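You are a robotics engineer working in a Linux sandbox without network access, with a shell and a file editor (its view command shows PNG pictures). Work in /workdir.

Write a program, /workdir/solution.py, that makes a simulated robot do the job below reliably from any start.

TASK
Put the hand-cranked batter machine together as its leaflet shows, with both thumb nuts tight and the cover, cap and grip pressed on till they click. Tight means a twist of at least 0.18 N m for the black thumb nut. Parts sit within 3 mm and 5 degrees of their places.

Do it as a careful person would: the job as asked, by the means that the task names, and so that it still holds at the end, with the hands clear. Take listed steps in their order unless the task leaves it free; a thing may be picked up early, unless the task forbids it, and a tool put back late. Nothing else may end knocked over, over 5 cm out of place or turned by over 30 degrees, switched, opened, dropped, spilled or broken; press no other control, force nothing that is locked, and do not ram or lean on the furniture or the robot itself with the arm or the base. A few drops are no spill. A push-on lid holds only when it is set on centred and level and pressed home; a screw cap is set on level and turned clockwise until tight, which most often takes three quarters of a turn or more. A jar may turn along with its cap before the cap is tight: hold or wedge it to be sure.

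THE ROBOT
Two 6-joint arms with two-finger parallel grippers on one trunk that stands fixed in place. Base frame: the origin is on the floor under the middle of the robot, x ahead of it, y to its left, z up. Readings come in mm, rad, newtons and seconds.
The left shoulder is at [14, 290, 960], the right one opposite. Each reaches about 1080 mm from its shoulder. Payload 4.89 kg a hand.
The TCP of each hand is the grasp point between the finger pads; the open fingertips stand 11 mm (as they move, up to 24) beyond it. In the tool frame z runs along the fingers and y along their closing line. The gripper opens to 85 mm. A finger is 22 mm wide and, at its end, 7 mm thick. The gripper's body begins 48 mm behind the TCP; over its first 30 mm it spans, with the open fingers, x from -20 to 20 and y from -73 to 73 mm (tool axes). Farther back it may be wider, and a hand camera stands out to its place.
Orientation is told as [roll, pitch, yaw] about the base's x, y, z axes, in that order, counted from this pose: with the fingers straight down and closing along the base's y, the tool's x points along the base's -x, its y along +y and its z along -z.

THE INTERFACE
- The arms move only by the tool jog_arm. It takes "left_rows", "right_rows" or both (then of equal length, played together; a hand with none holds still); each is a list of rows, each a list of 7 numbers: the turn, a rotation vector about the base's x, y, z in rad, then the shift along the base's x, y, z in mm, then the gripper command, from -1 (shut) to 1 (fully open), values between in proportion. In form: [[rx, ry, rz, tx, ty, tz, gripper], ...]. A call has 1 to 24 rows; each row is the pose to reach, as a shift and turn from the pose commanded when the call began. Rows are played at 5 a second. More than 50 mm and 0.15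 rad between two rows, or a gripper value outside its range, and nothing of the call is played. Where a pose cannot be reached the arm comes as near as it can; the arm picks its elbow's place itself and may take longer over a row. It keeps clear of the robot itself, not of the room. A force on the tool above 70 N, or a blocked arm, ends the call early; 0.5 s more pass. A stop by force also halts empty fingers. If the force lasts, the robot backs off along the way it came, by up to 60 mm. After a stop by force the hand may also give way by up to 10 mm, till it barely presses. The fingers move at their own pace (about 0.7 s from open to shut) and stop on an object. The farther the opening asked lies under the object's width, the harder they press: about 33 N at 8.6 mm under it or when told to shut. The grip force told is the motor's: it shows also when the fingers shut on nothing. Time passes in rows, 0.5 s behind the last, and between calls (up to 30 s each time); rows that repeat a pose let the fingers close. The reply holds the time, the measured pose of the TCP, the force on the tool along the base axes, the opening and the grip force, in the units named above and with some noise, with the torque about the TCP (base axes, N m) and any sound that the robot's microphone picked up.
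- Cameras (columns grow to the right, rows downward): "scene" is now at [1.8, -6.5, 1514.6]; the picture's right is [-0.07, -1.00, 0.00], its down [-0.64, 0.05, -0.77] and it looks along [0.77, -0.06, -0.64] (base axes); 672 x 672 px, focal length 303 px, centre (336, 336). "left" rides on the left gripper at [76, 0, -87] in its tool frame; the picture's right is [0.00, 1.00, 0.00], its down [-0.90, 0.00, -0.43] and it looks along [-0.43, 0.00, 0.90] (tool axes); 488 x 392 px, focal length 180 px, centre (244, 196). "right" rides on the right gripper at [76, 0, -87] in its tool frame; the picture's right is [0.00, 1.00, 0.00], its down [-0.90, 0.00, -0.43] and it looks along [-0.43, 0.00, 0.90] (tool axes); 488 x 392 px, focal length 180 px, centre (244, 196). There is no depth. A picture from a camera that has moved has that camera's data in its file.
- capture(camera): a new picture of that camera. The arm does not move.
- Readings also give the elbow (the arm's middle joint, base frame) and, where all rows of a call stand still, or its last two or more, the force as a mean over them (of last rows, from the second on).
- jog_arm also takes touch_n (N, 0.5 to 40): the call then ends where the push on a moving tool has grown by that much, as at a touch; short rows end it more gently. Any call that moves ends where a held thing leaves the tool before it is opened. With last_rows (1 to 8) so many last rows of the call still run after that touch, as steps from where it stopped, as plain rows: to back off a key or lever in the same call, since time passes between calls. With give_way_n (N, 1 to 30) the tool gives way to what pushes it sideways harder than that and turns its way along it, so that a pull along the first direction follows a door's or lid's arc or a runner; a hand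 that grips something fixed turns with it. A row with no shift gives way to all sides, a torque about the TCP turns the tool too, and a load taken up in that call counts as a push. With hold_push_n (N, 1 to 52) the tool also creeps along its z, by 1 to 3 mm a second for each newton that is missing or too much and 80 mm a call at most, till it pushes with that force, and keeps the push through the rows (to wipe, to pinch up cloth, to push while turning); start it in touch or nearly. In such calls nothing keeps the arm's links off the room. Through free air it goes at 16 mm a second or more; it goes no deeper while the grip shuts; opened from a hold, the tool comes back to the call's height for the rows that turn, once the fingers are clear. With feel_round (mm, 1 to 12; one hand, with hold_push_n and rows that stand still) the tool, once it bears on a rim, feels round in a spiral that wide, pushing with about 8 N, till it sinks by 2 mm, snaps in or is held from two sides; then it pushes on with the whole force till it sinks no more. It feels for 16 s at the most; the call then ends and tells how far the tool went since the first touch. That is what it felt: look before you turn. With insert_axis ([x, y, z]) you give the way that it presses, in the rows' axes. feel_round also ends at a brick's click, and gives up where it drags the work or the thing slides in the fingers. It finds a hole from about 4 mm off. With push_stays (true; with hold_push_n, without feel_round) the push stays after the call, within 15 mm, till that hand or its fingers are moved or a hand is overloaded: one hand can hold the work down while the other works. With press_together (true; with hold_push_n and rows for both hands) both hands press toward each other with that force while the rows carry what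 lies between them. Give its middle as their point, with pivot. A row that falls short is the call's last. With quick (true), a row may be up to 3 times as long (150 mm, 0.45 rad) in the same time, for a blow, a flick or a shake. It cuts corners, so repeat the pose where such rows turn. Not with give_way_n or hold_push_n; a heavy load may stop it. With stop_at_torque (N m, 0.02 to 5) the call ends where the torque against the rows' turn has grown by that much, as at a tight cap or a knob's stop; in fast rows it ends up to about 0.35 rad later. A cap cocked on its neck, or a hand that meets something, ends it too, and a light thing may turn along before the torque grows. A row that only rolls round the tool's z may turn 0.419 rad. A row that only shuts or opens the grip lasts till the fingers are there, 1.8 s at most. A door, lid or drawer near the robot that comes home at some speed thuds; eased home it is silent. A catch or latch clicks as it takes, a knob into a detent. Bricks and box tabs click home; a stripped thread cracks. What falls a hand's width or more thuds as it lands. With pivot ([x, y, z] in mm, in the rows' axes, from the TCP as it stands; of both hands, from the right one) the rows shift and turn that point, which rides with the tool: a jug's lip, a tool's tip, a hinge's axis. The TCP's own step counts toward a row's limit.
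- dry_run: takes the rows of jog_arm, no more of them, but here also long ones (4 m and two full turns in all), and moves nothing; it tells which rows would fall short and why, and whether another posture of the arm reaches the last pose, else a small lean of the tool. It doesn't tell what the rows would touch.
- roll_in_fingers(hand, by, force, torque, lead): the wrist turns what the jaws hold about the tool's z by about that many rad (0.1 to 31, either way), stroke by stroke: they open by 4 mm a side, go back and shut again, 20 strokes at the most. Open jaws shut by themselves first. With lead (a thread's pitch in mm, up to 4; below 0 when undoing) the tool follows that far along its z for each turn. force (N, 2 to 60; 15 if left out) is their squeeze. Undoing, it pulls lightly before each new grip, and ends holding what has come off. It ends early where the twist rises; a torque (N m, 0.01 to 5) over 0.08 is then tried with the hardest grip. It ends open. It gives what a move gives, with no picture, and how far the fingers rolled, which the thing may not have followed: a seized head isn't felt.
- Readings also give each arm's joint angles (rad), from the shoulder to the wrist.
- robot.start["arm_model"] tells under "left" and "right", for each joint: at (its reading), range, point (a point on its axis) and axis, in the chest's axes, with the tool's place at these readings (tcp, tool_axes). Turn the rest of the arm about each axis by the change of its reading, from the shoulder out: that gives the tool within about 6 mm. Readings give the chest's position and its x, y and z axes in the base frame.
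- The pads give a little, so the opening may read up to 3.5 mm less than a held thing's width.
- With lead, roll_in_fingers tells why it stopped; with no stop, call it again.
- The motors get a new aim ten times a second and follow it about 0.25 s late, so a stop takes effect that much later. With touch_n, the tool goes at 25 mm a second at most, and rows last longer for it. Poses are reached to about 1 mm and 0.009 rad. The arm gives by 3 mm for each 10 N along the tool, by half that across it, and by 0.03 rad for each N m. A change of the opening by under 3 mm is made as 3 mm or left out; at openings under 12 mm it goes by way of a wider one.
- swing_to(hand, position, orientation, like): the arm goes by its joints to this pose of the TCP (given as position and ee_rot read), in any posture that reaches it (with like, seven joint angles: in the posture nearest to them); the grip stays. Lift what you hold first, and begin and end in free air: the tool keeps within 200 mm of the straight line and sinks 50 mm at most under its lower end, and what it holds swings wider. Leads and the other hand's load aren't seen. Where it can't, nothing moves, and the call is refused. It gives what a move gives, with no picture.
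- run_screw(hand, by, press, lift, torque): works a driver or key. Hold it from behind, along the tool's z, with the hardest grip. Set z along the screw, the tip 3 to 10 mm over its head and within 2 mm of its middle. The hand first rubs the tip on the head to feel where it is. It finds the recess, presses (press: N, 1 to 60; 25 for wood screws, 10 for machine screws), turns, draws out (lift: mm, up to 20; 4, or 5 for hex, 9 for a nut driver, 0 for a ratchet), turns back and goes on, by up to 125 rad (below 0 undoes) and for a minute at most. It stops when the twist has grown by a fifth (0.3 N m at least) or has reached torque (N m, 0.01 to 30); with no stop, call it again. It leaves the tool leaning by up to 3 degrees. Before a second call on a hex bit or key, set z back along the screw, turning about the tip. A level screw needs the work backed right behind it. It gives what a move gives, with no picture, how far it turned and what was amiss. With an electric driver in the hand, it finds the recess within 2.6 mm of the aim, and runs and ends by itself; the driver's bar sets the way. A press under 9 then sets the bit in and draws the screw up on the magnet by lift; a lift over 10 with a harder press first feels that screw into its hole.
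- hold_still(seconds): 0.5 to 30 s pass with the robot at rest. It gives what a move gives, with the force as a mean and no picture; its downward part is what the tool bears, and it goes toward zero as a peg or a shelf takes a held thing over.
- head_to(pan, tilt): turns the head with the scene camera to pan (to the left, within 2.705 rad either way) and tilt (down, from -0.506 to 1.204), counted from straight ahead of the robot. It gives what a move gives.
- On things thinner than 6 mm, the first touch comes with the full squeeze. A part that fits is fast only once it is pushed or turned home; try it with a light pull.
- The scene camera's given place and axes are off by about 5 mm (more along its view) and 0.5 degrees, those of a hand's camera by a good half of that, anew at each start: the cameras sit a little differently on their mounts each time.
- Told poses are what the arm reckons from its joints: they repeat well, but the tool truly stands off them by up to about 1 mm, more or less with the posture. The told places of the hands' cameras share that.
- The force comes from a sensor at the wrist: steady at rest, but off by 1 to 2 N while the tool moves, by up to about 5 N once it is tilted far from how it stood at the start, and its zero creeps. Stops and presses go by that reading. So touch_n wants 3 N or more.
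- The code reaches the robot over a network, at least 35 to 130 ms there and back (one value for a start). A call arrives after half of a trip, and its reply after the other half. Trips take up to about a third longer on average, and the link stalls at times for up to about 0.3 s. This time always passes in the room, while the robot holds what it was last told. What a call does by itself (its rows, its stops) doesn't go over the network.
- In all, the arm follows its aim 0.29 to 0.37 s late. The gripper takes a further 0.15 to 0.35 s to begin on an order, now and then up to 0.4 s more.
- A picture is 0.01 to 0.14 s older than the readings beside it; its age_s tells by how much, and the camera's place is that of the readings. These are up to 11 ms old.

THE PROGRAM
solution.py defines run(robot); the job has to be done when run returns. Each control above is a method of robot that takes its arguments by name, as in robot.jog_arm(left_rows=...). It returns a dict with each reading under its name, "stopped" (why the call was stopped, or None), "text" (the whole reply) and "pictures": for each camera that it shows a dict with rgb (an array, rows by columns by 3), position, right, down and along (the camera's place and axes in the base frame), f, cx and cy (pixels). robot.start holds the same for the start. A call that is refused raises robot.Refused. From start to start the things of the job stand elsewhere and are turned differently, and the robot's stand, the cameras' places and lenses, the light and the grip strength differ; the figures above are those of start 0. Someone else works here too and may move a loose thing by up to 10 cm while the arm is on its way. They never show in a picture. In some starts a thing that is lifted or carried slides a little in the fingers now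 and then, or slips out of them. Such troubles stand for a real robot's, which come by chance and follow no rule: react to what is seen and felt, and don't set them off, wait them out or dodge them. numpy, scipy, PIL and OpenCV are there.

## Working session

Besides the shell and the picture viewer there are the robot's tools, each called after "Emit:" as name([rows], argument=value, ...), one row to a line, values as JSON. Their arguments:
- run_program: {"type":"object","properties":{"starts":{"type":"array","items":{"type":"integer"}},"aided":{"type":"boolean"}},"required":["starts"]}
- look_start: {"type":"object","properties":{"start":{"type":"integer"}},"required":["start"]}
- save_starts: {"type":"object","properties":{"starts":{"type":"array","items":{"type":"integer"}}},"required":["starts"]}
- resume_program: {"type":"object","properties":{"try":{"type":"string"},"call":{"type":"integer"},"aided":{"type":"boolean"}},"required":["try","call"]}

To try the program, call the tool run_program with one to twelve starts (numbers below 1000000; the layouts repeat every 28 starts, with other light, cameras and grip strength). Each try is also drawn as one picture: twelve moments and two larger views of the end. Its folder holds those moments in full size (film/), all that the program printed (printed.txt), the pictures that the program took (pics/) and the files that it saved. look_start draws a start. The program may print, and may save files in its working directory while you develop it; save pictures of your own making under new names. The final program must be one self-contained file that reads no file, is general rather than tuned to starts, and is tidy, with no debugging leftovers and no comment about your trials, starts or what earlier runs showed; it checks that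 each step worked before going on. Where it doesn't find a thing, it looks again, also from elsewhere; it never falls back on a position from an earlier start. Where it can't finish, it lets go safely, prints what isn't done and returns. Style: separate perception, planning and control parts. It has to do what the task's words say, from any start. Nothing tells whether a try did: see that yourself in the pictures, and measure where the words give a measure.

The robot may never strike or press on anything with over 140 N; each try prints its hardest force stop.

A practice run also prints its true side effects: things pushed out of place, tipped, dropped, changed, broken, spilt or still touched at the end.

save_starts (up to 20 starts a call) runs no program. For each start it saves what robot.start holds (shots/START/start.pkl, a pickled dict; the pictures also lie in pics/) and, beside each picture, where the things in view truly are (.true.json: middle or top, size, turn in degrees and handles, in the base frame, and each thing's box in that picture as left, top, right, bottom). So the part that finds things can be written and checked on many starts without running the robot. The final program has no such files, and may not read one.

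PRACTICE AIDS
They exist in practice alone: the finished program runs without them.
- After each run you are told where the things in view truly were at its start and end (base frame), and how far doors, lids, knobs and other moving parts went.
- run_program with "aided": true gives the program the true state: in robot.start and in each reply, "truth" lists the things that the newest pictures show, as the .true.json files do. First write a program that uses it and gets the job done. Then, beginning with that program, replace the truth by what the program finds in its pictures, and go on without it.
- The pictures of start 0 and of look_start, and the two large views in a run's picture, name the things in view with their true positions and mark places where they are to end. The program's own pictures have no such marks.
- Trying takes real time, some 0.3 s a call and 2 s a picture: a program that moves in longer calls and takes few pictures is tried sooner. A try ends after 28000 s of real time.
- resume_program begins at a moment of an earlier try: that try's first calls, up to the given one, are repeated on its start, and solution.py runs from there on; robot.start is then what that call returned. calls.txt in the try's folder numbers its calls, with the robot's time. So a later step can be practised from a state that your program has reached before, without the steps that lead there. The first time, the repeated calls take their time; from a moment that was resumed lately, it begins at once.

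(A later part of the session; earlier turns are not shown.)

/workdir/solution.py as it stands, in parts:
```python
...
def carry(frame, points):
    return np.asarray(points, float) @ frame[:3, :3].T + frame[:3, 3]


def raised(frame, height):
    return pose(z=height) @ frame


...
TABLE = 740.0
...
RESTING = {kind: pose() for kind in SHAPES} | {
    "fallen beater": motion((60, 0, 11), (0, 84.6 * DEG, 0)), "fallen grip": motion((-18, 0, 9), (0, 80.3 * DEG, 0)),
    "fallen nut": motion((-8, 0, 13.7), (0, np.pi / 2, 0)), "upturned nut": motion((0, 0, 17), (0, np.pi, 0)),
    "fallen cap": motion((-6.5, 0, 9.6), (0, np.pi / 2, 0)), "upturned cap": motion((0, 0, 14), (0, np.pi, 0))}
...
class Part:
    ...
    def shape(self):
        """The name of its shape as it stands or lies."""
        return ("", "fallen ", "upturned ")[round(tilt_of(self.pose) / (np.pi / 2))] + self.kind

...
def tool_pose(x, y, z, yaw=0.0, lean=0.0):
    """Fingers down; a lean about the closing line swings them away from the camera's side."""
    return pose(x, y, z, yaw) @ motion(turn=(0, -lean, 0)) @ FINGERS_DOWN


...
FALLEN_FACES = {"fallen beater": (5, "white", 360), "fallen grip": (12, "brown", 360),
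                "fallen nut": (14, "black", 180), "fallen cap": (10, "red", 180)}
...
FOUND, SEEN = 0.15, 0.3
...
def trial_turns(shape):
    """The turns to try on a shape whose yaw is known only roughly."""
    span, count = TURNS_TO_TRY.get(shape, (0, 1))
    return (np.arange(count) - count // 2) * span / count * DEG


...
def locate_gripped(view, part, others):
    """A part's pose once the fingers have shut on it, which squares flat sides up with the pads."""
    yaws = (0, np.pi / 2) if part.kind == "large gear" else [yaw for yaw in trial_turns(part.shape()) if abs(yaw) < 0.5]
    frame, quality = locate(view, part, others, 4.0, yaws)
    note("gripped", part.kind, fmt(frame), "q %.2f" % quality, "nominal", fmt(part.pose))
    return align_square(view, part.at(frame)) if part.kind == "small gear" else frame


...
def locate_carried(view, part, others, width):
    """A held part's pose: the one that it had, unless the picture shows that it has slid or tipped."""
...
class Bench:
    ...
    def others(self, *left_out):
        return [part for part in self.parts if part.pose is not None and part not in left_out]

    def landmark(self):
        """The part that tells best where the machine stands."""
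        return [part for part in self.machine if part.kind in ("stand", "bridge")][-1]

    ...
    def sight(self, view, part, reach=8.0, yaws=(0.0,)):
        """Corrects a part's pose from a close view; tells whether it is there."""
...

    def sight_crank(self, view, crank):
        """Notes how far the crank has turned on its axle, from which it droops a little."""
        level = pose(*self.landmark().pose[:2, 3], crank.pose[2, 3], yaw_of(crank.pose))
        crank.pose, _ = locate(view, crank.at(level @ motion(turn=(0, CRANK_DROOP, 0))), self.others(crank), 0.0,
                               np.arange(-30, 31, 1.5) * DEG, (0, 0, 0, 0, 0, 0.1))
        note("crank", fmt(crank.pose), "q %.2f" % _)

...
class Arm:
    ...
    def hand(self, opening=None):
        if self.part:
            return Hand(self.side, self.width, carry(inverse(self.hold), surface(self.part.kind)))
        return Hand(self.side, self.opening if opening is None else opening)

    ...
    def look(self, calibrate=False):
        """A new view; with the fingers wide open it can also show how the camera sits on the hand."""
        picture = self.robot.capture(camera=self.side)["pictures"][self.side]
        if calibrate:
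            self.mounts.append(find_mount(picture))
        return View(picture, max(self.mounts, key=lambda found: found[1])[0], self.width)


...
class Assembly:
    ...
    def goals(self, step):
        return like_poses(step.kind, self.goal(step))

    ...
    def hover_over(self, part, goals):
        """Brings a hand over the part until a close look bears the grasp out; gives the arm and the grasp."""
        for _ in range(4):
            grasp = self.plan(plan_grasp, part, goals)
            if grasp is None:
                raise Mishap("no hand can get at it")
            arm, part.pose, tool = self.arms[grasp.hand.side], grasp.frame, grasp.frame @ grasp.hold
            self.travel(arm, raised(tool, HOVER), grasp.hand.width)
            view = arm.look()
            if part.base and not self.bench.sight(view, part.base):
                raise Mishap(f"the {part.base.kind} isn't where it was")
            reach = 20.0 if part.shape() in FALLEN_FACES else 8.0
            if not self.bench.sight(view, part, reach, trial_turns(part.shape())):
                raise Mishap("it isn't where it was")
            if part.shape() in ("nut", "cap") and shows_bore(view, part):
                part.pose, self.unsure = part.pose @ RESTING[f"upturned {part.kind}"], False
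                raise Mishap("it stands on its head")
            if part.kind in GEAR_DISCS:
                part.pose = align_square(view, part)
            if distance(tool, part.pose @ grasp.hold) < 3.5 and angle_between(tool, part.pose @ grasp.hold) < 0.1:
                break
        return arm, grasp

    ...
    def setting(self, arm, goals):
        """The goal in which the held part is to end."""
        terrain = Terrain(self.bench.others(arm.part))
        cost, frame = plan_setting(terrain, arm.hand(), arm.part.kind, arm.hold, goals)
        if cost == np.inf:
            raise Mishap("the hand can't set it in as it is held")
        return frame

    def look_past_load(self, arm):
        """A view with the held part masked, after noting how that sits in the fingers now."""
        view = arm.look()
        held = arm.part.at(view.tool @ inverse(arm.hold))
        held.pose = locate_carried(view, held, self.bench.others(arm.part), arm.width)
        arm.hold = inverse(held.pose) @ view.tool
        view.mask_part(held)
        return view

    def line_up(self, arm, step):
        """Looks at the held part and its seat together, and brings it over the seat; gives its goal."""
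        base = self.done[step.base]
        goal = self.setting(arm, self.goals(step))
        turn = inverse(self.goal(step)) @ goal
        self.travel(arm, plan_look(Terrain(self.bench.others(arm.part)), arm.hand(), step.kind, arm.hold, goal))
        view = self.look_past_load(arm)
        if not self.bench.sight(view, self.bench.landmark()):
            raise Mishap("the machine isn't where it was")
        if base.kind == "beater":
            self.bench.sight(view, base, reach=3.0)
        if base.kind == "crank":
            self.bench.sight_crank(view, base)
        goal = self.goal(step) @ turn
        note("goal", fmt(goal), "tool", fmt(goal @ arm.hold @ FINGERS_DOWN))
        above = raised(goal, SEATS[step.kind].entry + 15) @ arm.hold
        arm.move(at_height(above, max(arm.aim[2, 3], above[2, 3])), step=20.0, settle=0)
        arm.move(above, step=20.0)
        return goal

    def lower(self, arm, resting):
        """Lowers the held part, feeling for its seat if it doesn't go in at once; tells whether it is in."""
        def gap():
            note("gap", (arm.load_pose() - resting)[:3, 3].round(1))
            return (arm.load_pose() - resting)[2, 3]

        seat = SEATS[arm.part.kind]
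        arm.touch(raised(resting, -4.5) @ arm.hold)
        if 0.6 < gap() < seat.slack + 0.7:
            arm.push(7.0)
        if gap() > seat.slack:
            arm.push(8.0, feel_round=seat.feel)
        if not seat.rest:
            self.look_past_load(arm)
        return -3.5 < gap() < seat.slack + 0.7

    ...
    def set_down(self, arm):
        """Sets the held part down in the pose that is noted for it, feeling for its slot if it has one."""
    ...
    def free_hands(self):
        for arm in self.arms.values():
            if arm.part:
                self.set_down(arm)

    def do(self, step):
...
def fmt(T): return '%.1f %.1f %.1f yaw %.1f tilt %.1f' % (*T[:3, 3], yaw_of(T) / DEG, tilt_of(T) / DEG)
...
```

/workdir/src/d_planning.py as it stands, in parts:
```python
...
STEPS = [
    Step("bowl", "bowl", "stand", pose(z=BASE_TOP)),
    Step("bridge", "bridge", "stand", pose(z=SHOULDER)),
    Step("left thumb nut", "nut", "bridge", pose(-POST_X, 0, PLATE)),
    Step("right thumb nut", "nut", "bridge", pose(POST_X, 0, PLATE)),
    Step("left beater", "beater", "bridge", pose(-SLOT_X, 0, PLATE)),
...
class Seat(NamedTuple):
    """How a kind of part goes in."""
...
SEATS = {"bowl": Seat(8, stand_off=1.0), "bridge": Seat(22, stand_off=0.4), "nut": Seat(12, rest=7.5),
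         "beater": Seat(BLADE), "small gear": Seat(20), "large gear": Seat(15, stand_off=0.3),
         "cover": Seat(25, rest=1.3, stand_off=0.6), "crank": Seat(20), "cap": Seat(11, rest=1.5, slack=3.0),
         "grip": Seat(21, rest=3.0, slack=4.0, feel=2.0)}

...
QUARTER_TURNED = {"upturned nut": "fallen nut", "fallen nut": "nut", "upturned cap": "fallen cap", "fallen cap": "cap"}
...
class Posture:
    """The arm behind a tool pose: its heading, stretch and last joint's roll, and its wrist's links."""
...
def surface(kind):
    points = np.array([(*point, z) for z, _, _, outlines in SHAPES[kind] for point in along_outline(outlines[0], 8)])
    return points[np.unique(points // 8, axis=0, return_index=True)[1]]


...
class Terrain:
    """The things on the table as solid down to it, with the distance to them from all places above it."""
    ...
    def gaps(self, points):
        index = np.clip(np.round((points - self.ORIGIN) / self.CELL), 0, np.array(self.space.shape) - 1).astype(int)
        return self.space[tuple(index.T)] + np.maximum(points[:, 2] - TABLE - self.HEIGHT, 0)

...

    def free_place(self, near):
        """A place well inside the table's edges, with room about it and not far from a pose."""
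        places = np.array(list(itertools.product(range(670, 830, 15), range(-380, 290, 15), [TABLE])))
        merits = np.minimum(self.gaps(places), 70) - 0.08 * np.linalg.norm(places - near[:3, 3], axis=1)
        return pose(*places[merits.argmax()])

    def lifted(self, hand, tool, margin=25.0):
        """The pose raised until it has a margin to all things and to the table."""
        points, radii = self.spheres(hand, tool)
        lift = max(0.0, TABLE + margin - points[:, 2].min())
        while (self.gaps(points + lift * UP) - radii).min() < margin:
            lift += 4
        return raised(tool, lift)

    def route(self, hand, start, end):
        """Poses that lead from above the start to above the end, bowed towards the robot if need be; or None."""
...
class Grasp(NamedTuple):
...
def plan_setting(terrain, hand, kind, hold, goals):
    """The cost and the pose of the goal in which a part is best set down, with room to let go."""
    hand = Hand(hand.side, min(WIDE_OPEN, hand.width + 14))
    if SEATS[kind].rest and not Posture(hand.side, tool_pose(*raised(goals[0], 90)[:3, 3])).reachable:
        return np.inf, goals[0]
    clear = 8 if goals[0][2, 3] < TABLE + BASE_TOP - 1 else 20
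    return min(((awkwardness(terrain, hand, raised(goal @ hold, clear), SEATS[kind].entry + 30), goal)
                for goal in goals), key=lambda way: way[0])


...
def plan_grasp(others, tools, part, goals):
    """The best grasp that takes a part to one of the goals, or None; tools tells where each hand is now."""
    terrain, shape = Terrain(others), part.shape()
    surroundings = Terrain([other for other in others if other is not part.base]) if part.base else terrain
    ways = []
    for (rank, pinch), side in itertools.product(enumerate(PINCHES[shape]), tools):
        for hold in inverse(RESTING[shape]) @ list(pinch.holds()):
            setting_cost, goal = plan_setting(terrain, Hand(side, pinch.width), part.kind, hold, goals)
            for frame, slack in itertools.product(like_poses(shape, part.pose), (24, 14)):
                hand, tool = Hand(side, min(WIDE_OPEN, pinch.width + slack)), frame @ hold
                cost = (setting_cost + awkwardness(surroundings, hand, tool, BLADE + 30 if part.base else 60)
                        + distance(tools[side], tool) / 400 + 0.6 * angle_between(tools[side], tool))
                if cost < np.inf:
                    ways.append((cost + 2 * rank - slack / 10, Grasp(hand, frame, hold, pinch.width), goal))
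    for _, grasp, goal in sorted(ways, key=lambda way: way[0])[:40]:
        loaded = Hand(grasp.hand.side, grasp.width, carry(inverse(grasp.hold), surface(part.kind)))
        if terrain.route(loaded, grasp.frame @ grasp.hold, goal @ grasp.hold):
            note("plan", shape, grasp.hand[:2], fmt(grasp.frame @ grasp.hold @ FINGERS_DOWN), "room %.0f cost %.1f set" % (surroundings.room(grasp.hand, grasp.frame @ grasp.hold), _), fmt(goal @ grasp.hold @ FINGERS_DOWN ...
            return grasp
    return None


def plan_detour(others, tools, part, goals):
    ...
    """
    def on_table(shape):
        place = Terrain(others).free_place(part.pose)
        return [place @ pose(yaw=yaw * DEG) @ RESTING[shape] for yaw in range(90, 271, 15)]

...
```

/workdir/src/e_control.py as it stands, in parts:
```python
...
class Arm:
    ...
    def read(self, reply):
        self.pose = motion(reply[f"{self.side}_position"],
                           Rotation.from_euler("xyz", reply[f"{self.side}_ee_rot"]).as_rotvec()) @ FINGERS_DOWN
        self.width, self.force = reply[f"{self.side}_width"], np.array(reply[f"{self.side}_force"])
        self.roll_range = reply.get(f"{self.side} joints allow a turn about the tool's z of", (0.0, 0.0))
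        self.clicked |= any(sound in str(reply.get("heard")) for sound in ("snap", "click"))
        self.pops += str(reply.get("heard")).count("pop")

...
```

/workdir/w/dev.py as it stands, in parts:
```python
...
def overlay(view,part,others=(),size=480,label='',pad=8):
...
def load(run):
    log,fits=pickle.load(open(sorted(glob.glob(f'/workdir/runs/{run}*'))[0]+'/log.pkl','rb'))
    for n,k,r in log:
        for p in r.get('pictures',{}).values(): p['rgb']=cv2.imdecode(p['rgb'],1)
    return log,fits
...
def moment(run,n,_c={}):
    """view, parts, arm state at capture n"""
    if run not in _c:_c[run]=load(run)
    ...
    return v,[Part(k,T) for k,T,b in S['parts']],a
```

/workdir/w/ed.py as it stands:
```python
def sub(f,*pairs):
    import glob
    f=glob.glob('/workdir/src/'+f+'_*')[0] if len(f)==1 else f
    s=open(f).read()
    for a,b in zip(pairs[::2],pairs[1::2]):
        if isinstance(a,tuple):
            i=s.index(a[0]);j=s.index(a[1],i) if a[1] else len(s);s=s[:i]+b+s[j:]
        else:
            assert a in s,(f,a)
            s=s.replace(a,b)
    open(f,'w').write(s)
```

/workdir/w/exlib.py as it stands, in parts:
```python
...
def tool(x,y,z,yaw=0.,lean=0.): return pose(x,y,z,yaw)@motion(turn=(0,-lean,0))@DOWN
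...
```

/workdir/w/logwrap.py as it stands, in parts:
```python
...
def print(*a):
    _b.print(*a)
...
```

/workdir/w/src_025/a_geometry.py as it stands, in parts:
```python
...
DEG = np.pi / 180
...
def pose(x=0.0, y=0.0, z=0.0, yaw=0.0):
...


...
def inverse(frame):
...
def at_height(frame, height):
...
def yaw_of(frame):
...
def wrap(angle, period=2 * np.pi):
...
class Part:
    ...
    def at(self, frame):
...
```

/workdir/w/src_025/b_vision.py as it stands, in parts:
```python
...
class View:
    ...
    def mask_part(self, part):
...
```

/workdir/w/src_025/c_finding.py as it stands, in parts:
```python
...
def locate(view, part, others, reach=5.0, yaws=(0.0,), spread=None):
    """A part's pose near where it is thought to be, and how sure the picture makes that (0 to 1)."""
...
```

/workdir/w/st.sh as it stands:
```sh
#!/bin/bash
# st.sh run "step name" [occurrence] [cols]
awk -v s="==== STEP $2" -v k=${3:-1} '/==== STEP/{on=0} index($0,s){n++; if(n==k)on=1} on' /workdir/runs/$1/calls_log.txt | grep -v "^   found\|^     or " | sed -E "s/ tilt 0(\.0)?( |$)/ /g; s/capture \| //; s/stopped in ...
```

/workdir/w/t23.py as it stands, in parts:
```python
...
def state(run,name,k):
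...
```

```bash
cd /workdir && bash w/st.sh 027_start123 bridge 1 150; grep "found stand\|sight stand\|leaflet" runs/027_start123/calls_log.txt | head -4
```

```text
 ==== STEP bridge
 plan bridge ('left', 85.0) 924.6 109.9 764.2 yaw -82.2 tilt 10.0 room 32 cost 4.0 set 782.5 -22.6 876.2 yaw -89.2 tilt 10.0
#29 l1 p 725.7,-77.6,884.5 r 0.082,0,-0.77 F -0.2,-0.5,-0.5 Tz0 w16.8 
#30 l1 p 725.7,-77.6,884.5 r 0.082,0,-0.77 F -0.1,0.2,-0.5 Tz0 w85.1 
#31 l10 p 925.1,110.6,808.8 r -0.005,-0.176,-1.433 F -0.2,-0.2,-0.3 Tz0.01 w85.1 
#32 capture
 sight bridge 925.7 109.4 752.0 yaw -82.2 q 0.80 moved 1.0
#33 l1 p 925.1,110.2,799.9 r -0.004,-0.176,-1.433 F -0.5,0.1,0.1 Tz0.01 w85.1 
#34 l8 touch_=8.0 p 924.9,109.6,764.5 r -0.005,-0.176,-1.433 F 0.1,0,-0.1 Tz-0.01 w85.1 
#35 l1 p 924.8,109.7,764.7 r -0.005,-0.176,-1.442 F 0.5,-0.6,0 Tz-0.05 w74.1 
#36 capture
 gripped bridge 924.7 110.0 752.0 yaw -82.5 tilt 0.5 q 0.57 nominal 925.0 109.3 752.0 yaw -82.7 tilt 0.5
#37 l3 touch_=12.0 p 925.7,110,779.4 r -0.005,-0.176,-1.442 F -0.2,-0.1,-3.1 Tz0 w74.1 
#38 l12 p 783.2,-59.3,924.1 r 0,-0.171,-1.567 F 0.1,0,-2.5 Tz-0.02 w74.1 
#39 capture
 carried bridge 783.1 -59.1 911.8 yaw -89.5 tilt 0.3 -> 783.2 -59.7 911.0 yaw -89.4 tilt 0.3 n 388 from 296 to 301
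 sight stand 778.5 -26.8 740.0 yaw -91.7 q 0.90 moved 5.5
 goal 778.5 -26.8 864.0 yaw -91.7 tool 778.7 -27.1 876.5 yaw -91.9 tilt 10.0
#40 l2 p 778.7,-27.2,923.8 r 0.002,-0.173,-1.604 F 0.3,-0.2,-2.8 Tz-0.02 w74.1 
#41 l2 p 778.6,-27.4,914 r 0.002,-0.171,-1.604 F -0.3,-0.4,-2.9 Tz0.01 w74.1 
#42 l21 touch_=5.0 p 779.1,-27.3,898.7 r 0.002,-0.175,-1.604 F 0,-0.1,-2 Tz0 w74.1 {'touch'}
 gap [ 0.4 -0.2 22.2]
#43 l4 hold_p=8.0 feel_r=4.0 p 777.5,-21.9,888 r 0.009,-0.234,-1.6 F 0.2,0.3,-0.9 Tz-0.01 w74.1 {'it sank and bears again, or is held from two sides; 
#44 capture
 carried bridge 777.2 -22.4 875.2 yaw -91.3 tilt 3.4 -> 777.1 -21.4 875.4 yaw -91.2 tilt 3.6 n 388 from 203 to 203
 gap [-1. 3.7 10.8]
#45 l6 touch_=12.0 p 777.7,-22.1,913.7 r 0.011,-0.234,-1.599 F -0.1,0.3,-3.2 Tz-0.04 w74.1 
#46 l4 p 777,-61,924.9 r 0,-0.129,-1.597 F -0.2,0.2,-2.4 Tz0.01 w74.1 
#47 capture
 carried bridge 776.9 -61.3 911.5 yaw -91.5 -> 776.9 -61.1 911.5 yaw -91.6 tilt 0.3 n 384 from 312 to 310
 sight stand 778.0 -25.8 740.0 yaw -91.8 q 0.79 moved 1.2
 goal 778.0 -25.8 864.0 yaw -91.8 tool 778.2 -25.9 877.3 yaw -91.7 tilt 7.4
#48 l2 p 777.9,-26.4,925.4 r -0.009,-0.129,-1.597 F -0.4,-0.3,-2.5 Tz-0.01 w74.1 
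#49 l2 p 777.9,-26.4,914.3 r -0.009,-0.129,-1.597 F 0,-0.5,-2.6 Tz0.01 w74.1 
#50 l21 touch_=5.0 p 778.7,-25.9,898.5 r -0.007,-0.131,-1.597 F -0.5,-0.1,-2.6 Tz0.02 w74.1 {'touch'}
 gap [ 0.5 -0. 21.2]
#51 l4 hold_p=8.0 feel_r=4.0 p 777,-21.8,888.1 r 0.005,-0.187,-1.609 F -0.2,-0.3,-2.6 Tz0.02 w74.1 {'it sank and bears again, or is held from two side
#52 l2 p 777.1,-21.8,888 r 0.007,-0.189,-1.609 F -0.8,-0.2,1.7 Tz0 w74.1 
#53 capture
 carried bridge 777.4 -22.5 874.7 yaw -92.1 tilt 3.4 -> 777.5 -22.6 872.0 yaw -92.1 tilt 3.4 n 391 from 207 to 221
 gap [-0.8 3.1 10.7]
#54 l6 touch_=12.0 p 777.4,-21.8,913.2 r 0.005,-0.187,-1.609 F 0,0,-2.7 Tz-0.02 w74.1 
#55 l4 p 776.3,-59.8,923.9 r 0.002,-0.084,-1.599 F -0.2,0.3,-2.6 Tz-0.02 w74.1 
#56 capture
 carried bridge 776.5 -59.4 910.5 yaw -91.5 tilt 0.7 -> 776.4 -59.2 910.5 yaw -91.6 tilt 0.8 n 385 from 321 to 320
 sight stand 780.4 -24.6 740.0 yaw -90.4 q 0.72 moved 2.7
 goal 780.4 -24.6 864.0 yaw -90.4 tool 780.4 -25.2 877.3 yaw -90.4 tilt 4.9
#57 l2 p 780.6,-24.7,924.5 r -0.007,-0.084,-1.578 F -0.1,-0.2,-2.7 Tz0 w74.1 
#58 l2 p 780.9,-25,913.9 r -0.005,-0.084,-1.578 F -0.3,-0.1,-2.6 Tz0.01 w74.1 
#59 l21 touch_=5.0 p 780.8,-25.2,898.6 r -0.007,-0.084,-1.578 F -0.2,0.4,-1.9 Tz-0.01 w74.1 {'touch'}
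 gap [ 0.3 -0. 21.3]
#60 l4 hold_p=8.0 feel_r=4.0 p 779.8,-22.9,888.3 r 0,-0.154,-1.581 F -0.4,0.2,-0.8 Tz-0.02 w74.1 {'it sank and bears again, or is held from two sides;
#61 capture
 carried bridge 780.0 -23.2 874.9 yaw -90.5 tilt 3.9 -> 780.1 -22.6 874.8 yaw -90.6 tilt 4.2 n 393 from 251 to 250
 gap [-0.7 1. 10.6]
#62 l6 touch_=12.0 p 779.9,-22.8,914.4 r 0,-0.155,-1.581 F -0.5,-0.1,-2.9 Tz-0.01 w74.1 
>> bridge: it doesn't go in
   leaflet 0.9047853203956038
   found stand | stand 781.7 -22.7 740.0 yaw -89.6 tilt 0.0 0.54 0.60
   sight stand 782.5 -23.1 740.0 yaw -89.2 tilt 0.0 q 0.72 moved 0.8
   sight stand 778.5 -26.8 740.0 yaw -91.7 tilt 0.0 q 0.90 moved 5.5
```

```bash
cd /workdir && python - <<'E'
exec(open('w/dev.py').read())
ims=[]
for run,n in (('027_start123',39),('027_start121',0)):
    if not n:
        L=open(f'runs/{run}/calls_log.txt').read().split('\n');i=[i for i,l in enumerate(L) if l.startswith('   carried bridge')][0];n=int(L[i-1][1:].split()[0])
    v,P,a=moment(run,n);b=P[a['part']];held=b.at(v.tool@inverse(a['hold']));v.mask_part(held)
    st=[p for p in P if p.kind=='stand'][0];O=[p for p in P if p not in(st,b)]
    ims.append(overlay(v,st,O,size=600,label=run,pad=30))
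W=Image.new('RGB',(1200,600))
for i,im in enumerate(ims):W.paste(im,(600*i,0))
W.save('w/a.png')
E
for r in runs/027* runs/022*; do grep -A3 "carried bridge" $r/calls_log.txt | grep -m1 "sight stand" | sed 's/.* q/q/' | tr '\n' ';'; done
```

```text
q 0.76 moved 1.2;q 0.92 moved 0.8;q 0.95 moved 1.0;q 0.88 moved 1.8;q 0.97 moved 2.2;q 0.82 moved 0.1;q 0.90 moved 1.2;q 0.90 moved 5.5;q 0.99 moved 1.6;q 0.72 moved 2.3;q 0.79 moved 1.2;q 0.95 moved 0.9;q 0.73 moved 1.1;q 0.88 moved 0.6;q 0.96 moved 0.8;q 0.99 moved 1.0;q 0.76 moved 2.1;q 0.96 moved 1.2;q 0.96 moved 0.4;q 0.94 moved 0.6;q 0.94 moved 1.3;q 0.90 moved 1.1;q 0.85 moved 0.8;
```

View /workdir/w/a.png

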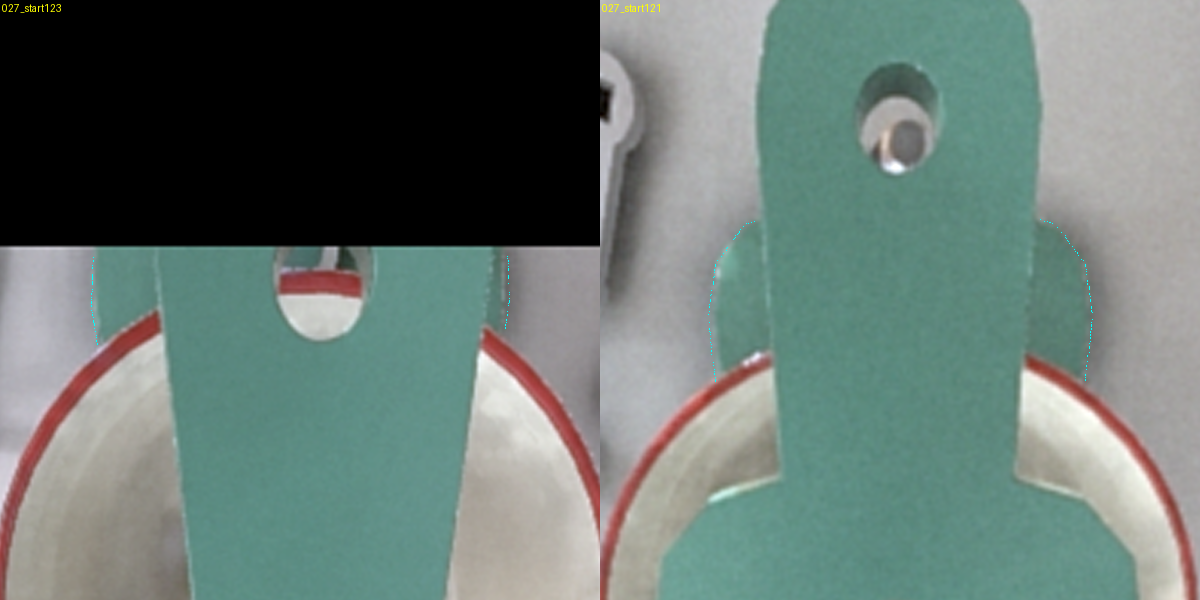

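```bash
cd /workdir && cat > w/t24.py <<'E'
exec(open('w/dev.py').read())
import re
note=lambda *a:0
def P_(l):
    w=l.split();return pose(*map(float,w[2:5]),float(w[6])*DEG)
def err(T,R):
    E=inverse(at_height(R,740))@T;return '%5.1f %5.1f %5.1f'%(E[0,3],E[1,3],wrap(yaw_of(E),np.pi)*104)
for d in sorted(glob.glob('runs/027_*')+glob.glob('runs/022_*')):
    L=open(d+'/calls_log.txt').read().split('\n');run=d[5:]
    try: ref=P_([l for l in L if l.startswith('   seated bridge')][0])
    except IndexError:
        if '123' not in d: continue
        ref=pose(782,-22,740,-89*DEG)
    S=[l for l in L if l.startswith('   sight stand')]
    i=[i for i,l in enumerate(L) if l.startswith('   carried bridge')][0];n=int(L[i-1][1:].split()[0])
    gap=[l for l in L[i:] if l.startswith('   gap')][0].split()[-1]
    j=[i for i,l in enumerate(L) if l.startswith('   seated bowl')][0];m=int(L[j-1][1:].split()[0])
    v0,P,a=moment(run,m);st=[p for p in P if p.kind=='stand'][0]
    f0,q0=locate(v0,st,[p for p in P if p is not st],3)
    v,P,a=moment(run,n);b=P[a['part']];v.mask_part(b.at(v.tool@inverse(a['hold'])))
    st=[p for p in P if p.kind=='stand'][0];O=[p for p in P if p not in(st,b)]
    f,q=locate(v,st,O,0,spread=(.2,.2,0,0,0,.001))
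    print(run[9:],'bowl-look',err(P_(S[0]),ref),'| after',err(f0,ref),'%.2f'%q0,'| loose',err(P_(S[1]),ref),'gap',gap,'| tight',err(f,ref),'%.2f'%q,flush=True)
    moment.__defaults__[0].clear()
E
python w/t24.py
```

```text
20 bowl-look   1.0  -0.1   0.4 | after   1.8   0.4   0.9 0.53 | loose   2.1   0.2   1.5 gap 21.7] | tight   1.4  -0.2   0.3 0.98
21 bowl-look   0.1  -0.3   0.2 | after  -0.4  -0.2   0.0 0.87 | loose   0.6  -0.0   0.2 gap -0.1] | tight   0.2  -0.2   0.2 0.86
22 bowl-look   0.3  -0.2  -0.4 | after   0.1   0.5  -0.4 0.67 | loose  -0.5  -0.1  -0.5 gap -0.1] | tight  -0.0  -0.3  -0.4 0.95
23 bowl-look   0.4   0.0   0.0 | after   0.1  -0.2  -0.1 0.73 | loose  -0.4  -0.5  -0.4 gap 0.2] | tight   0.2  -0.1  -0.1 0.89
25 bowl-look   0.5   0.5   0.2 | after   0.4  -0.3   0.4 0.56 | loose   2.1  -0.7  -0.7 gap ] | tight   0.7   0.5   0.3 0.47
26 bowl-look  -0.1   0.4   0.2 | after   0.4   0.5   0.3 0.69 | loose   0.5  -0.6  -0.9 gap 21.2] | tight   0.0   0.3   0.2 0.94
27 bowl-look   0.5   0.1   1.1 | after  -0.3   0.3   0.9 0.67 | loose   0.2   0.4   0.5 gap 0.1] | tight   0.4   0.5   1.0 0.86
28 bowl-look   1.1   1.6   0.5 | after   1.0   1.6   0.6 0.50 | loose   1.5   1.2   0.2 gap 13.8] | tight   1.2   1.5   0.5 0.93
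29 bowl-look  -1.1  -0.3   0.5 | after  -0.2   0.2   0.9 0.61 | loose   0.2  -0.8   0.2 gap 0.1] | tight  -0.6  -0.4   0.5 0.86
30 bowl-look   0.6  -0.6  -0.2 | after   0.0   0.8   1.1 0.57 | loose   0.4   0.5   0.5 gap -0.3] | tight   0.6  -0.3  -0.2 0.83
31 bowl-look  -0.3   0.2   0.4 | after   0.1   1.2   1.4 0.56 | loose   0.4   0.0   0.2 gap ] | tight  -0.1   0.1   0.4 0.87
116 bowl-look   1.6  -1.0  -0.5 | after   0.8   0.1   0.0 0.63 | loose   2.1   0.1   0.7 gap 20.4] | tight   1.7  -0.8  -0.5 0.79
117 bowl-look   1.0   0.0  -0.5 | after   0.6   0.5  -0.4 0.76 | loose   1.8   0.3   0.0 gap 21.2] | tight   1.3   0.1  -0.6 0.92
118 bowl-look  -0.8   0.1   0.0 | after  -0.4   0.7   0.7 0.66 | loose   0.2   0.1   0.0 gap ] | tight  -0.5   0.1   0.0 0.88
119 bowl-look  -0.8   0.1   0.0 | after  -1.3  -0.0  -0.8 0.61 | loose  -2.4  -0.9   0.0 gap 14.6] | tight  -1.0  -0.0  -0.1 0.56
120 bowl-look  -0.0   0.0   0.4 | after  -0.8  -0.1   0.2 0.68 | loose  -2.1   0.4  -1.1 gap 18.9] | tight  -0.3  -0.0   0.4 0.36
121 bowl-look   1.1   0.6   0.7 | after   0.3   2.0   3.2 0.65 | loose   1.3   0.6   0.9 gap 21.8] | tight   1.2   0.7   0.7 0.86
122 bowl-look   0.7   0.4   0.5 | after   1.0   0.5   0.8 0.64 | loose  -0.4   0.1   0.2 gap 1.9] | tight   0.4   0.2   0.6 0.76
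123 bowl-look   1.1   0.5  -0.4 | after   2.3   0.6  -0.5 0.69 | loose   4.7  -3.6  -4.9 gap 22.2] | tight   1.1   0.5  -0.4 0.59
124 bowl-look  -0.8   0.0   0.0 | after  -0.7   0.3   0.3 0.64 | loose   0.5  -1.0  -0.7 gap 22.] | tight  -0.4  -0.1   0.0 0.70
125 bowl-look   0.2   0.4  -0.2 | after  -0.5   0.0  -0.0 0.43 | loose   2.1  -0.9  -1.3 gap 20.2] | tight   0.4   0.5  -0.2 0.49
126 bowl-look   0.5  -0.2   0.5 | after   1.5   0.4   1.4 0.50 | loose   1.7   0.1   1.3 gap 21.7] | tight   0.8  -0.2   0.6 0.92
127 bowl-look   0.2   0.3   0.4 | after   0.1  -0.1   1.0 0.47 | loose   0.7  -0.3  -0.2 gap 0.1] | tight   0.4   0.2   0.4 0.89
```

```bash
cd /workdir && bash w/st.sh 027_start117 "left small gear" 1 130 | tail -12; bash w/st.sh 027_start119 "large gear" 1 130 | tail -11;  bash w/st.sh 027_start119 "large gear" 2 130 | grep "sight large\|square\|gripped"; bash w/st.sh 027_start126 "large gear" 1 130 | grep "sight large\|square\|gripped"; bash w/st.sh 027_start117 "crank" 1 150 | grep -v "^#[0-9]* [lr][0-9]* p\|capture"
```

```text
 square 10.2
 plan small gear ('right', 55) 695.6 -208.0 766.4 yaw -9.4 room 22 cost 0.4 set 756.5 4.5 903.4 yaw 169.4 
#187 r2 p 695.5,-207.9,811.4 r -0.167 F 0.1,0.9,0.6 Tz0.03 w54.7 
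#188 capture
 sight small gear 695.0 -208.2 740.0 yaw -79.3 q 0.90 moved 0.5
 square -0.1
#189 r1 p 694.2,-208,801 r -0.167 F -0.1,0.2,0.8 Tz0.03 w54.7 
#190 r7 touch_=8.0 p 694.8,-208.2,766.3 r -0.167 F 0,0.9,1 Tz0.03 w54.7 
#191 r1 p 694.8,-208.2,766.4 r -0.167 F 0.1,0.8,0.9 Tz0.04 w20.7 
#192 r1 p 694.8,-208.2,766.4 r -0.167 F -0.2,0.6,0.9 Tz0.03 w54.7 
#193 r4 p 694.5,-208.2,811.5 r -0.167 F 0.1,0.6,0.2 Tz0 w54.7 
>> left small gear: the fingers didn't close on it as they should
 plan large gear ('right', 34) 674.1 -349.1 795.4 yaw -9.9 room 40 cost -0.7 set 806.5 -53.9 929.4 yaw -2.3 
#229 r3 p 673.6,-349.3,839.7 r -0.167 F -0.3,0.7,-0.3 Tz-0.01 w34.6 
#230 capture
 sight large gear 674.5 -349.1 740.0 yaw -99.9 q 0.62 moved 0.4
 square 1.3
#231 r1 p 673.5,-349.1,830.2 r -0.167 F 0.2,0.3,-0.8 Tz-0.02 w34.6 
#232 r7 touch_=8.0 p 674.6,-349.1,795.7 r -0.167 F -1,0,-0.2 Tz-0.02 w34.6 
#233 r1 p 674.6,-349.2,795.6 r -0.176 F -0.5,0,-0.3 Tz-0.02 w0.0 
#234 r1 p 674.6,-349.2,795.6 r -0.176 F -0.6,0.1,-0.1 Tz-0.01 w33.8 
#235 r4 p 674.6,-349.5,840.5 r -0.176 F 0.7,0.5,-1.3 Tz-0.03 w33.8 
>> large gear: the fingers didn't close on it as they should
 sight large gear 643.9 -347.2 740.0 yaw 0.5 q 0.60 moved 1.0
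 square -8.8
 sight large gear 643.7 -347.0 740.0 yaw -99.6 q 0.61 moved 0.3
 square 1.0
 gripped large gear 643.8 -346.8 740.0 yaw -99.0 tilt 0.7 q 0.59 nominal 643.9 -346.8 740.0 yaw -99.4 tilt 0.7
 sight large gear 681.8 -312.7 740.0 yaw -1.6 q 0.58 moved 1.5
 square -10.4
 sight large gear 682.1 -312.6 740.0 yaw -101.5 q 0.58 moved 0.3
 square -6.6
 sight large gear 682.4 -312.1 740.0 yaw -21.7 q 0.57 moved 0.5
 square 4.8
 gripped large gear 683.0 -311.3 740.0 yaw 67.7 tilt 0.6 q 0.62 nominal 682.9 -311.4 740.0 yaw -21.7 tilt 0.6
 ==== STEP crank
 plan crank ('right', 39) 648.5 86.1 766.8 yaw -88.4 room 14 cost 2.0 set 767.1 -59.2 930.1 yaw -80.9 
 sight crank 649.3 112.2 740.0 yaw -89.3 q 0.81 moved 1.9
#301 r7 touch_=8.0 p 649.2,87.3,766.4 r -1.562 F 0.2,0.4,0.6 Tz0.04 w38.8 
 gripped crank 648.6 112.2 740.0 yaw -89.9 tilt 0.6 q 0.80 nominal 648.5 112.2 740.0 yaw -89.4 tilt 0.6
#304 r3 touch_=12.0 p 649.1,87.2,781.2 r -1.562 F 0,0.4,-0.2 Tz0.02 w14.8 
 carried crank 762.9 -34.8 947.0 yaw -80.8 -> 763.0 -35.4 945.5 yaw -80.8 n 360 from 206 to 208
 sight bridge 763.4 -34.2 864.0 yaw -80.6 q 0.76 moved 0.4
 goal 763.4 -34.2 903.3 yaw -80.8 tool 767.4 -58.8 929.5 yaw -80.3 
#309 r20 touch_=5.0 p 767.3,-59.4,932.6 r -1.403 F -0.1,0.9,1.3 Tz0.04 w14.8 {'touch'}
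 gap [-0. -0.6 3. ]
#310 r4 hold_p=8.0 feel_r=4.0 p 768.6,-60.4,932.2 r -1.351 F 6.2,1.3,6.4 Tz-0.13 w14.8 {'the right tool went since the first touc': [1.2, -1.1, -0.2]}
 carried crank 762.4 -35.7 906.0 yaw -77.7 tilt 0.6 -> 762.8 -36.8 901.7 yaw -77.7 tilt 0.4 n 355 from 157 to 177
 gap [ 0.1 -5.4 -4.3]
#313 r7 touch_=12.0 p 766.9,-60.3,963.5 r -0.021,-0.001,-1.346 F -0.2,0.4,-0.4 Tz0.04 w14.8 
 carried crank 762.0 -34.6 947.0 yaw -80.6 tilt 0.2 -> 761.9 -33.4 947.0 yaw -80.7 tilt 0.3 n 353 from 173 to 178
 sight bridge 763.4 -34.3 864.0 yaw -80.6 q 0.78 moved 0.1
 goal 763.4 -34.3 903.3 yaw -80.8 tool 766.9 -55.0 936.7 yaw -80.4 tilt 0.4
#318 r20 touch_=5.0 p 766.7,-55.3,951 r -1.4 F -0.3,0.8,1.7 Tz0.04 w14.8 {'touch'}
 gap [-0.4 -0.3 14.4]
#319 r4 hold_p=8.0 feel_r=4.0 p 767.1,-58.6,932.1 r 0,-0.019,-1.412 F 0.8,-0.1,1.9 Tz0.03 w14.8 {'it sank and bears again, or is held from two sides; 
 carried crank 763.5 -38.3 898.1 yaw -81.3 tilt 0.4 -> 763.3 -38.1 898.4 yaw -81.1 tilt 0.2 n 289 from 211 to 211
 gap [ 0.4 -4. -4.8]
#321 r8 touch_=12.0 p 767,-58.7,971.2 r 0,-0.018,-1.412 F -0.2,0.7,-0.8 Tz0.03 w14.8 
 carried crank 763.4 -34.5 946.9 yaw -80.7 tilt 0.3 -> 763.1 -33.8 946.4 yaw -80.8 tilt 0.4 n 348 from 186 to 190
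 sight bridge 763.4 -34.4 864.0 yaw -80.6 q 0.78 moved 0.1
 goal 763.4 -34.4 903.3 yaw -80.8 tool 766.8 -55.1 936.7 yaw -80.4 tilt 0.4
#326 r20 touch_=5.0 p 767.1,-54.7,950.6 r -1.403 F -0.3,1,1.4 Tz0.05 w14.8 {'touch'}
 gap [ 0.3 0.6 14.1]
#327 r4 hold_p=8.0 feel_r=4.0 p 768.5,-58.7,931.9 r 0.001,-0.014,-1.403 F 0.2,0.8,1.9 Tz0.05 w14.8 {'it sank and bears again, or is held from two side
 carried crank 764.5 -38.5 898.3 yaw -80.8 tilt 0.8 -> 764.3 -38.2 899.0 yaw -80.7 tilt 0.9 n 295 from 221 to 222
 gap [ 1.7 -3.9 -4.9]
#329 r8 touch_=12.0 p 768.4,-58.8,971.4 r 0.001,-0.014,-1.403 F 0.1,0.3,-0.3 Tz0.01 w14.8 
>> crank: it doesn't go in
```

```bash
cd /workdir && cat > w/gaps.py <<'E'
import glob,sys,re,collections
G=collections.defaultdict(list)
for d in sorted(sum((glob.glob('/workdir/runs/'+p) for p in sys.argv[1:]),[])):
    cur=None
    for l in open(d+'/calls_log.txt'):
        if '==== STEP' in l: cur=[];G[re.sub('left |right ','',l.split('STEP ')[1].strip())].append(cur)
        elif cur is None: pass
        elif l.startswith('   goal'): cur.append('/' if cur else '')
        elif l.startswith('   gap'): cur.append('%g'%float(l.strip()[5:-1].split()[2])+',')
        elif 'feel_r' in l: cur.append('F')
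        elif 'hold_p=7' in l: cur.append('p')
for k,v in G.items(): print(k,':',' '.join(''.join(c).replace(',F','F').replace(',p','p').rstrip(',') for c in v if c))
E
python w/gaps.py '027*'; grep -A2 "^#312" runs/027_start117/calls_log.txt | cut -c1-170;  python - <<'E'
exec(open('w/dev.py').read())
ims=[]
for n in (306,312,315):
    v,P,a=moment('027_start117',n);b=P[a['part']];held=b.at(v.tool@inverse(a['hold']))
    ims.append(overlay(v,held,[p for p in P if p is not b],size=400,label=str(n),pad=25))
W=Image.new('RGB',(1200,400))
for i,im in enumerate(ims):W.paste(im,(400*i,0))
W.save('w/a.png')
E
```

```text
bowl : 0.2,0.2 0.5,0.5 0.2,0.2 0,0 -0,-0 0.3,0.3 0.2,0.2 0.3,0.3 0,0 0,0 -0.1,-0.1 0.2,0.2
bridge : 20.4F-1.1 21.2F-1.2 -0,-0 14.6F-0.2 18.9F-0.9 21.8F-0.3 1.9p-0.2,-0.2 22.2F10.8,/21.2F10.7,/21.3F10.6 22F-0 20.2F-2.1 21.7F-1.8 0.1,0.1
thumb nut : 3F-1.7 0.6p0.6 3.2F0.1 -0 2.8F-0.3 0.3 2.7F-0.1 4.7F0.1 -0.1 3F-0.3 -0 4F0.5 -0.2 0.1 0.2 0.3 -0.3 2.4p0.1 2.3p-0.2 -0.2 -0.1 3.2F0.1
beater : 0.1,0.1 -0.3,-0.3 0.6,0.6 0.1,0.1 -0.3,-0.3 -0.5,-0.5 8.4F0.5 0.4,0.4 0.3,0.3 0.1,0.1 -0.2,-0.2 0.5,0.5 -0,-0 0.1,0.1 -0.2,-0.2 -0,-0 0.4,0.4 -0.1,-0.1 3.1F0.2 6.7F0.2 0.2,0.2 0.3,0.3
small gear : -0.1,-0.1 -0.1,-0.1 -0.3,-0.3 -0.2,-0.2 -0.7,-0.7 2.1pF2 -0.2,-0.2 -0.1,-0.1 17F-3.5 -0.1,-0.1 -0.1,-0.1 0.5,0.5 -0.5,-0.5 -0.1,-0.1 -0,-0 0.1,0.1 0.2,0.2 -0.2,-0.2 20.5F0.4 -0,-0 -0,-0 -0.3,-0.3
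large gear : 0.1,0.1 0.4,0.4 0.2,0.2 0.2,0.2 0.3,0.3 0.7p0.7,0.7 0.2,0.2 0.3,0.3 0.2,0.2 0.2,0.2 0.4,0.4
cover : 4.9F5.2,/-1.4 0.1 -1.1 -2.2 0.1 -1.2 -1.5 -1 -1.3 -2.3 -1.1
crank : 0.7p0.7 3F-4.3,/14.4F-4.8,/14.1F-4.9 11.2F0.4 6.7F-3.3 0.8p-0.1,-0.1 0.8p1,1 0.8p1,-3.3 0.7p0.6,-3.4 0.6p0.7,0.7 -0.5,-0.5 0.9p1,1 1.1p1.3,1.3
cap : -0.4 -0.4 -0.1 -0 -0.3 0 -0.3 -0.2 0.1 -0 0.1
grip : 0.2 -0.1 0.1 0.2 0.2 0.5 -0.1 0.3 -0.1 0.2 0.3
#312 capture
   carried crank 762.4 -35.7 906.0 yaw -77.7 tilt 0.6 -> 762.8 -36.8 901.7 yaw -77.7 tilt 0.4 n 355 from 157 to 177
     or crank 762.4 -35.7 906.0 yaw -77.7 tilt 0.6 -> 762.9 -40.1 896.5 yaw -77.8 tilt 3.9 n 355 from 177 to 212
```

View /workdir/w/a.png

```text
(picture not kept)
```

```bash
cd /workdir && cp -r src w/src_027 && python - <<'E'
exec(open('w/ed.py').read())
sub('c','''    yaws = (0, np.pi / 2) if part.kind == "large gear" else [yaw for yaw in trial_turns(part.shape()) if abs(yaw) < 0.5]
''','''    yaws = [yaw for yaw in trial_turns(part.shape()) if abs(yaw) < 0.5]
    if part.kind == "large gear":
        yaws = (0, np.pi / 2 if part.pose[0, 0] < 0 else -np.pi / 2)
''','''    def sight_crank(self''','''    def sight_machine(self, view, load):
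        """Tells whether the machine is still there; a held bridge hides too much of it to correct its pose by."""
        mark = self.landmark()
        if load.kind == "bridge":
            return locate(view, mark, self.others(mark))[1] > SEEN
        return self.sight(view, mark)

    def sight_crank(self''')
sub('d','"small gear": Seat(20),','"small gear": Seat(20, slack=3.0),',
'''"crank": Seat(20), "cap": Seat(11, rest=1.5, slack=3.0),
         "grip"''','''"crank": Seat(20, slack=3.5),
         "cap": Seat(11, rest=1.5, slack=3.0), "grip"''',
('    def free_place','    def lifted'),'''    def free_poses(self, shape, near):
        """For each yaw, a part's pose well inside the table's edges, with room about it and near another pose."""
        places = np.array(list(itertools.product(range(670, 830, 15), range(-380, 290, 15), [TABLE])))
        poses = []
        for yaw in (np.arange(90, 271, 15) if shape in FALLEN_FACES else np.arange(0, 360, 15)) * DEG:
            points = places[:, None] + carry(pose(yaw=yaw), surface(shape))
            room = self.gaps(points.reshape(-1, 3)).reshape(len(places), -1).min(1) * (points[..., 0].min(1) > 600)
            best = np.argmax(np.minimum(room, 55) - 0.08 * np.linalg.norm(places - near[:3, 3], axis=1))
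            if room[best] > 8:
                poses.append(pose(*places[best], yaw) @ RESTING[shape])
        return poses

''',
('    def on_table(shape):',''),'''    terrain, shape = Terrain(others), part.shape()
    detour = terrain.free_poses(QUARTER_TURNED[shape], part.pose) if shape in QUARTER_TURNED else []
    return detour if plan_grasp(others, tools, part, detour or goals) else terrain.free_poses(shape, part.pose)


''')
sub('f',('    def look_past_load','    def line_up'),'''    def hold_seen(self, arm, view):
        """How the held part sits in the fingers in this view, in which it is then masked."""
        held = arm.part.at(view.tool @ inverse(arm.hold))
        held.pose = locate_carried(view, held, self.bench.others(arm.part), arm.width)
        view.mask_part(held)
        return inverse(held.pose) @ view.tool

''','''        view = self.look_past_load(arm)
        if not self.bench.sight(view, self.bench.landmark()):
''','''        view = arm.look()
        arm.hold = self.hold_seen(arm, view)
        if not self.bench.sight_machine(view, arm.part):
''','''            self.look_past_load(arm)
''','''            arm.hold = max(arm.hold, self.hold_seen(arm, arm.look()), key=lambda hold: (arm.pose @ inverse(hold))[2, 3])
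''','''tells whether it is in."""
''','''tells whether it is in.

        A look shows whether it has been pushed up between the fingers instead.
        """
''','''        for arm in self.arms.values():
            if arm.part:
                self.set_down(arm)
''','''        """Puts a held part back where it was, or on a free place if the hand can't get there."""
        for arm in self.arms.values():
            if part := arm.part:
                terrain = Terrain(self.bench.others(part))
                if not terrain.route(arm.hand(), arm.aim, raised(part.pose @ arm.hold, SEATS[part.kind].entry + 10)):
                    part.pose, part.base = self.setting(arm, terrain.free_poses(part.shape(), part.pose)), None
                self.set_down(arm)
''')
sub('d','''    if SEATS[kind].rest and not Posture(hand.side, tool_pose(*raised(goals[0], 90)[:3, 3])).reachable:
        return np.inf, goals[0]
''','''    if not goals or SEATS[kind].rest and not Posture(hand.side, tool_pose(*raised(goals[0], 90)[:3, 3])).reachable:
        return np.inf, None
''')
E
tail -c 400 src/d_planning.py; cat > w/t25.py <<'E'
__name__='x';exec(open('w/t23.py').read())
P,done,st=state('027_start123','bridge',0)
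for kind in ('bridge','cover','nut','fallen beater','bowl'):
    p=[q for q in P if q.kind==kind.split()[-1]][0];T=Terrain([q for q in P if q is not p]);t=time.time();F=T.free_poses(kind,p.pose);print(kind,len(F),'%.1fs'%(time.time()-t),[fmt(f)[:30] for f in F[:12:4]])
E
python w/t25.py; cat > w/x_a.py <<'E'

_r0=_restore
def _restore(A,S):
    S=[f for f in _FULL if isinstance(f[0],tuple) and f[0][1]=='bridge'][1][1]
    _r0(A,S);a=A.arms['left'];a.hold=S['arms']['left']['hold'];a.part=A.bench.parts[S['arms']['left']['part']];A.unsure=True
STEPS[:]=STEPS[:2]
E
python - <<'E'
import pickle,base64
log,fits=pickle.load(open('/workdir/runs/027_start123/log.pkl','rb'))
open('/workdir/w/x_a.py','a').write('_FULL=_pk.loads(_b64.b64decode(%r))\n'%base64.b64encode(pickle.dumps([f for f in fits if isinstance(f[0],tuple)][:3])))
E
python w/build.py resume 027_start123 bridge w/x_a.py;  sed -i 's/^_BASE=[0-9]*/_BASE=62/' solution.py
```

```text
ht to the goals.

    A nut or cap that has landed wrongly gets a quarter turn towards upright, where there is room for that.
    """
    terrain, shape = Terrain(others), part.shape()
    detour = terrain.free_poses(QUARTER_TURNED[shape], part.pose) if shape in QUARTER_TURNED else []
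    return detour if plan_grasp(others, tools, part, detour or goals) else terrain.free_poses(shape, part.pose)


bridge 24 0.1s ['805.00 250.00 740.00 yaw 0.00 ', '820.00 265.00 740.00 yaw 60.00', '745.00 265.00 740.00 yaw 120.0']
cover 24 0.1s ['775.00 -380.00 740.00 yaw 0.00', '775.00 -320.00 740.00 yaw 60.0', '775.00 -320.00 740.00 yaw 120.']
nut 24 0.0s ['820.00 -230.00 740.00 yaw 0.00', '820.00 -230.00 740.00 yaw 60.0', '820.00 -230.00 740.00 yaw 120.']
fallen beater 13 0.0s ['820.00 -200.00 751.00 yaw 90.0', '738.04 220.00 751.00 yaw 150.0', '768.04 -230.00 751.00 yaw -150']
bowl 24 0.5s ['760.00 235.00 740.00 yaw 0.00 ', '760.00 235.00 740.00 yaw 60.00', '760.00 235.00 740.00 yaw 120.0']
resume runs/027_start123 call 27
```

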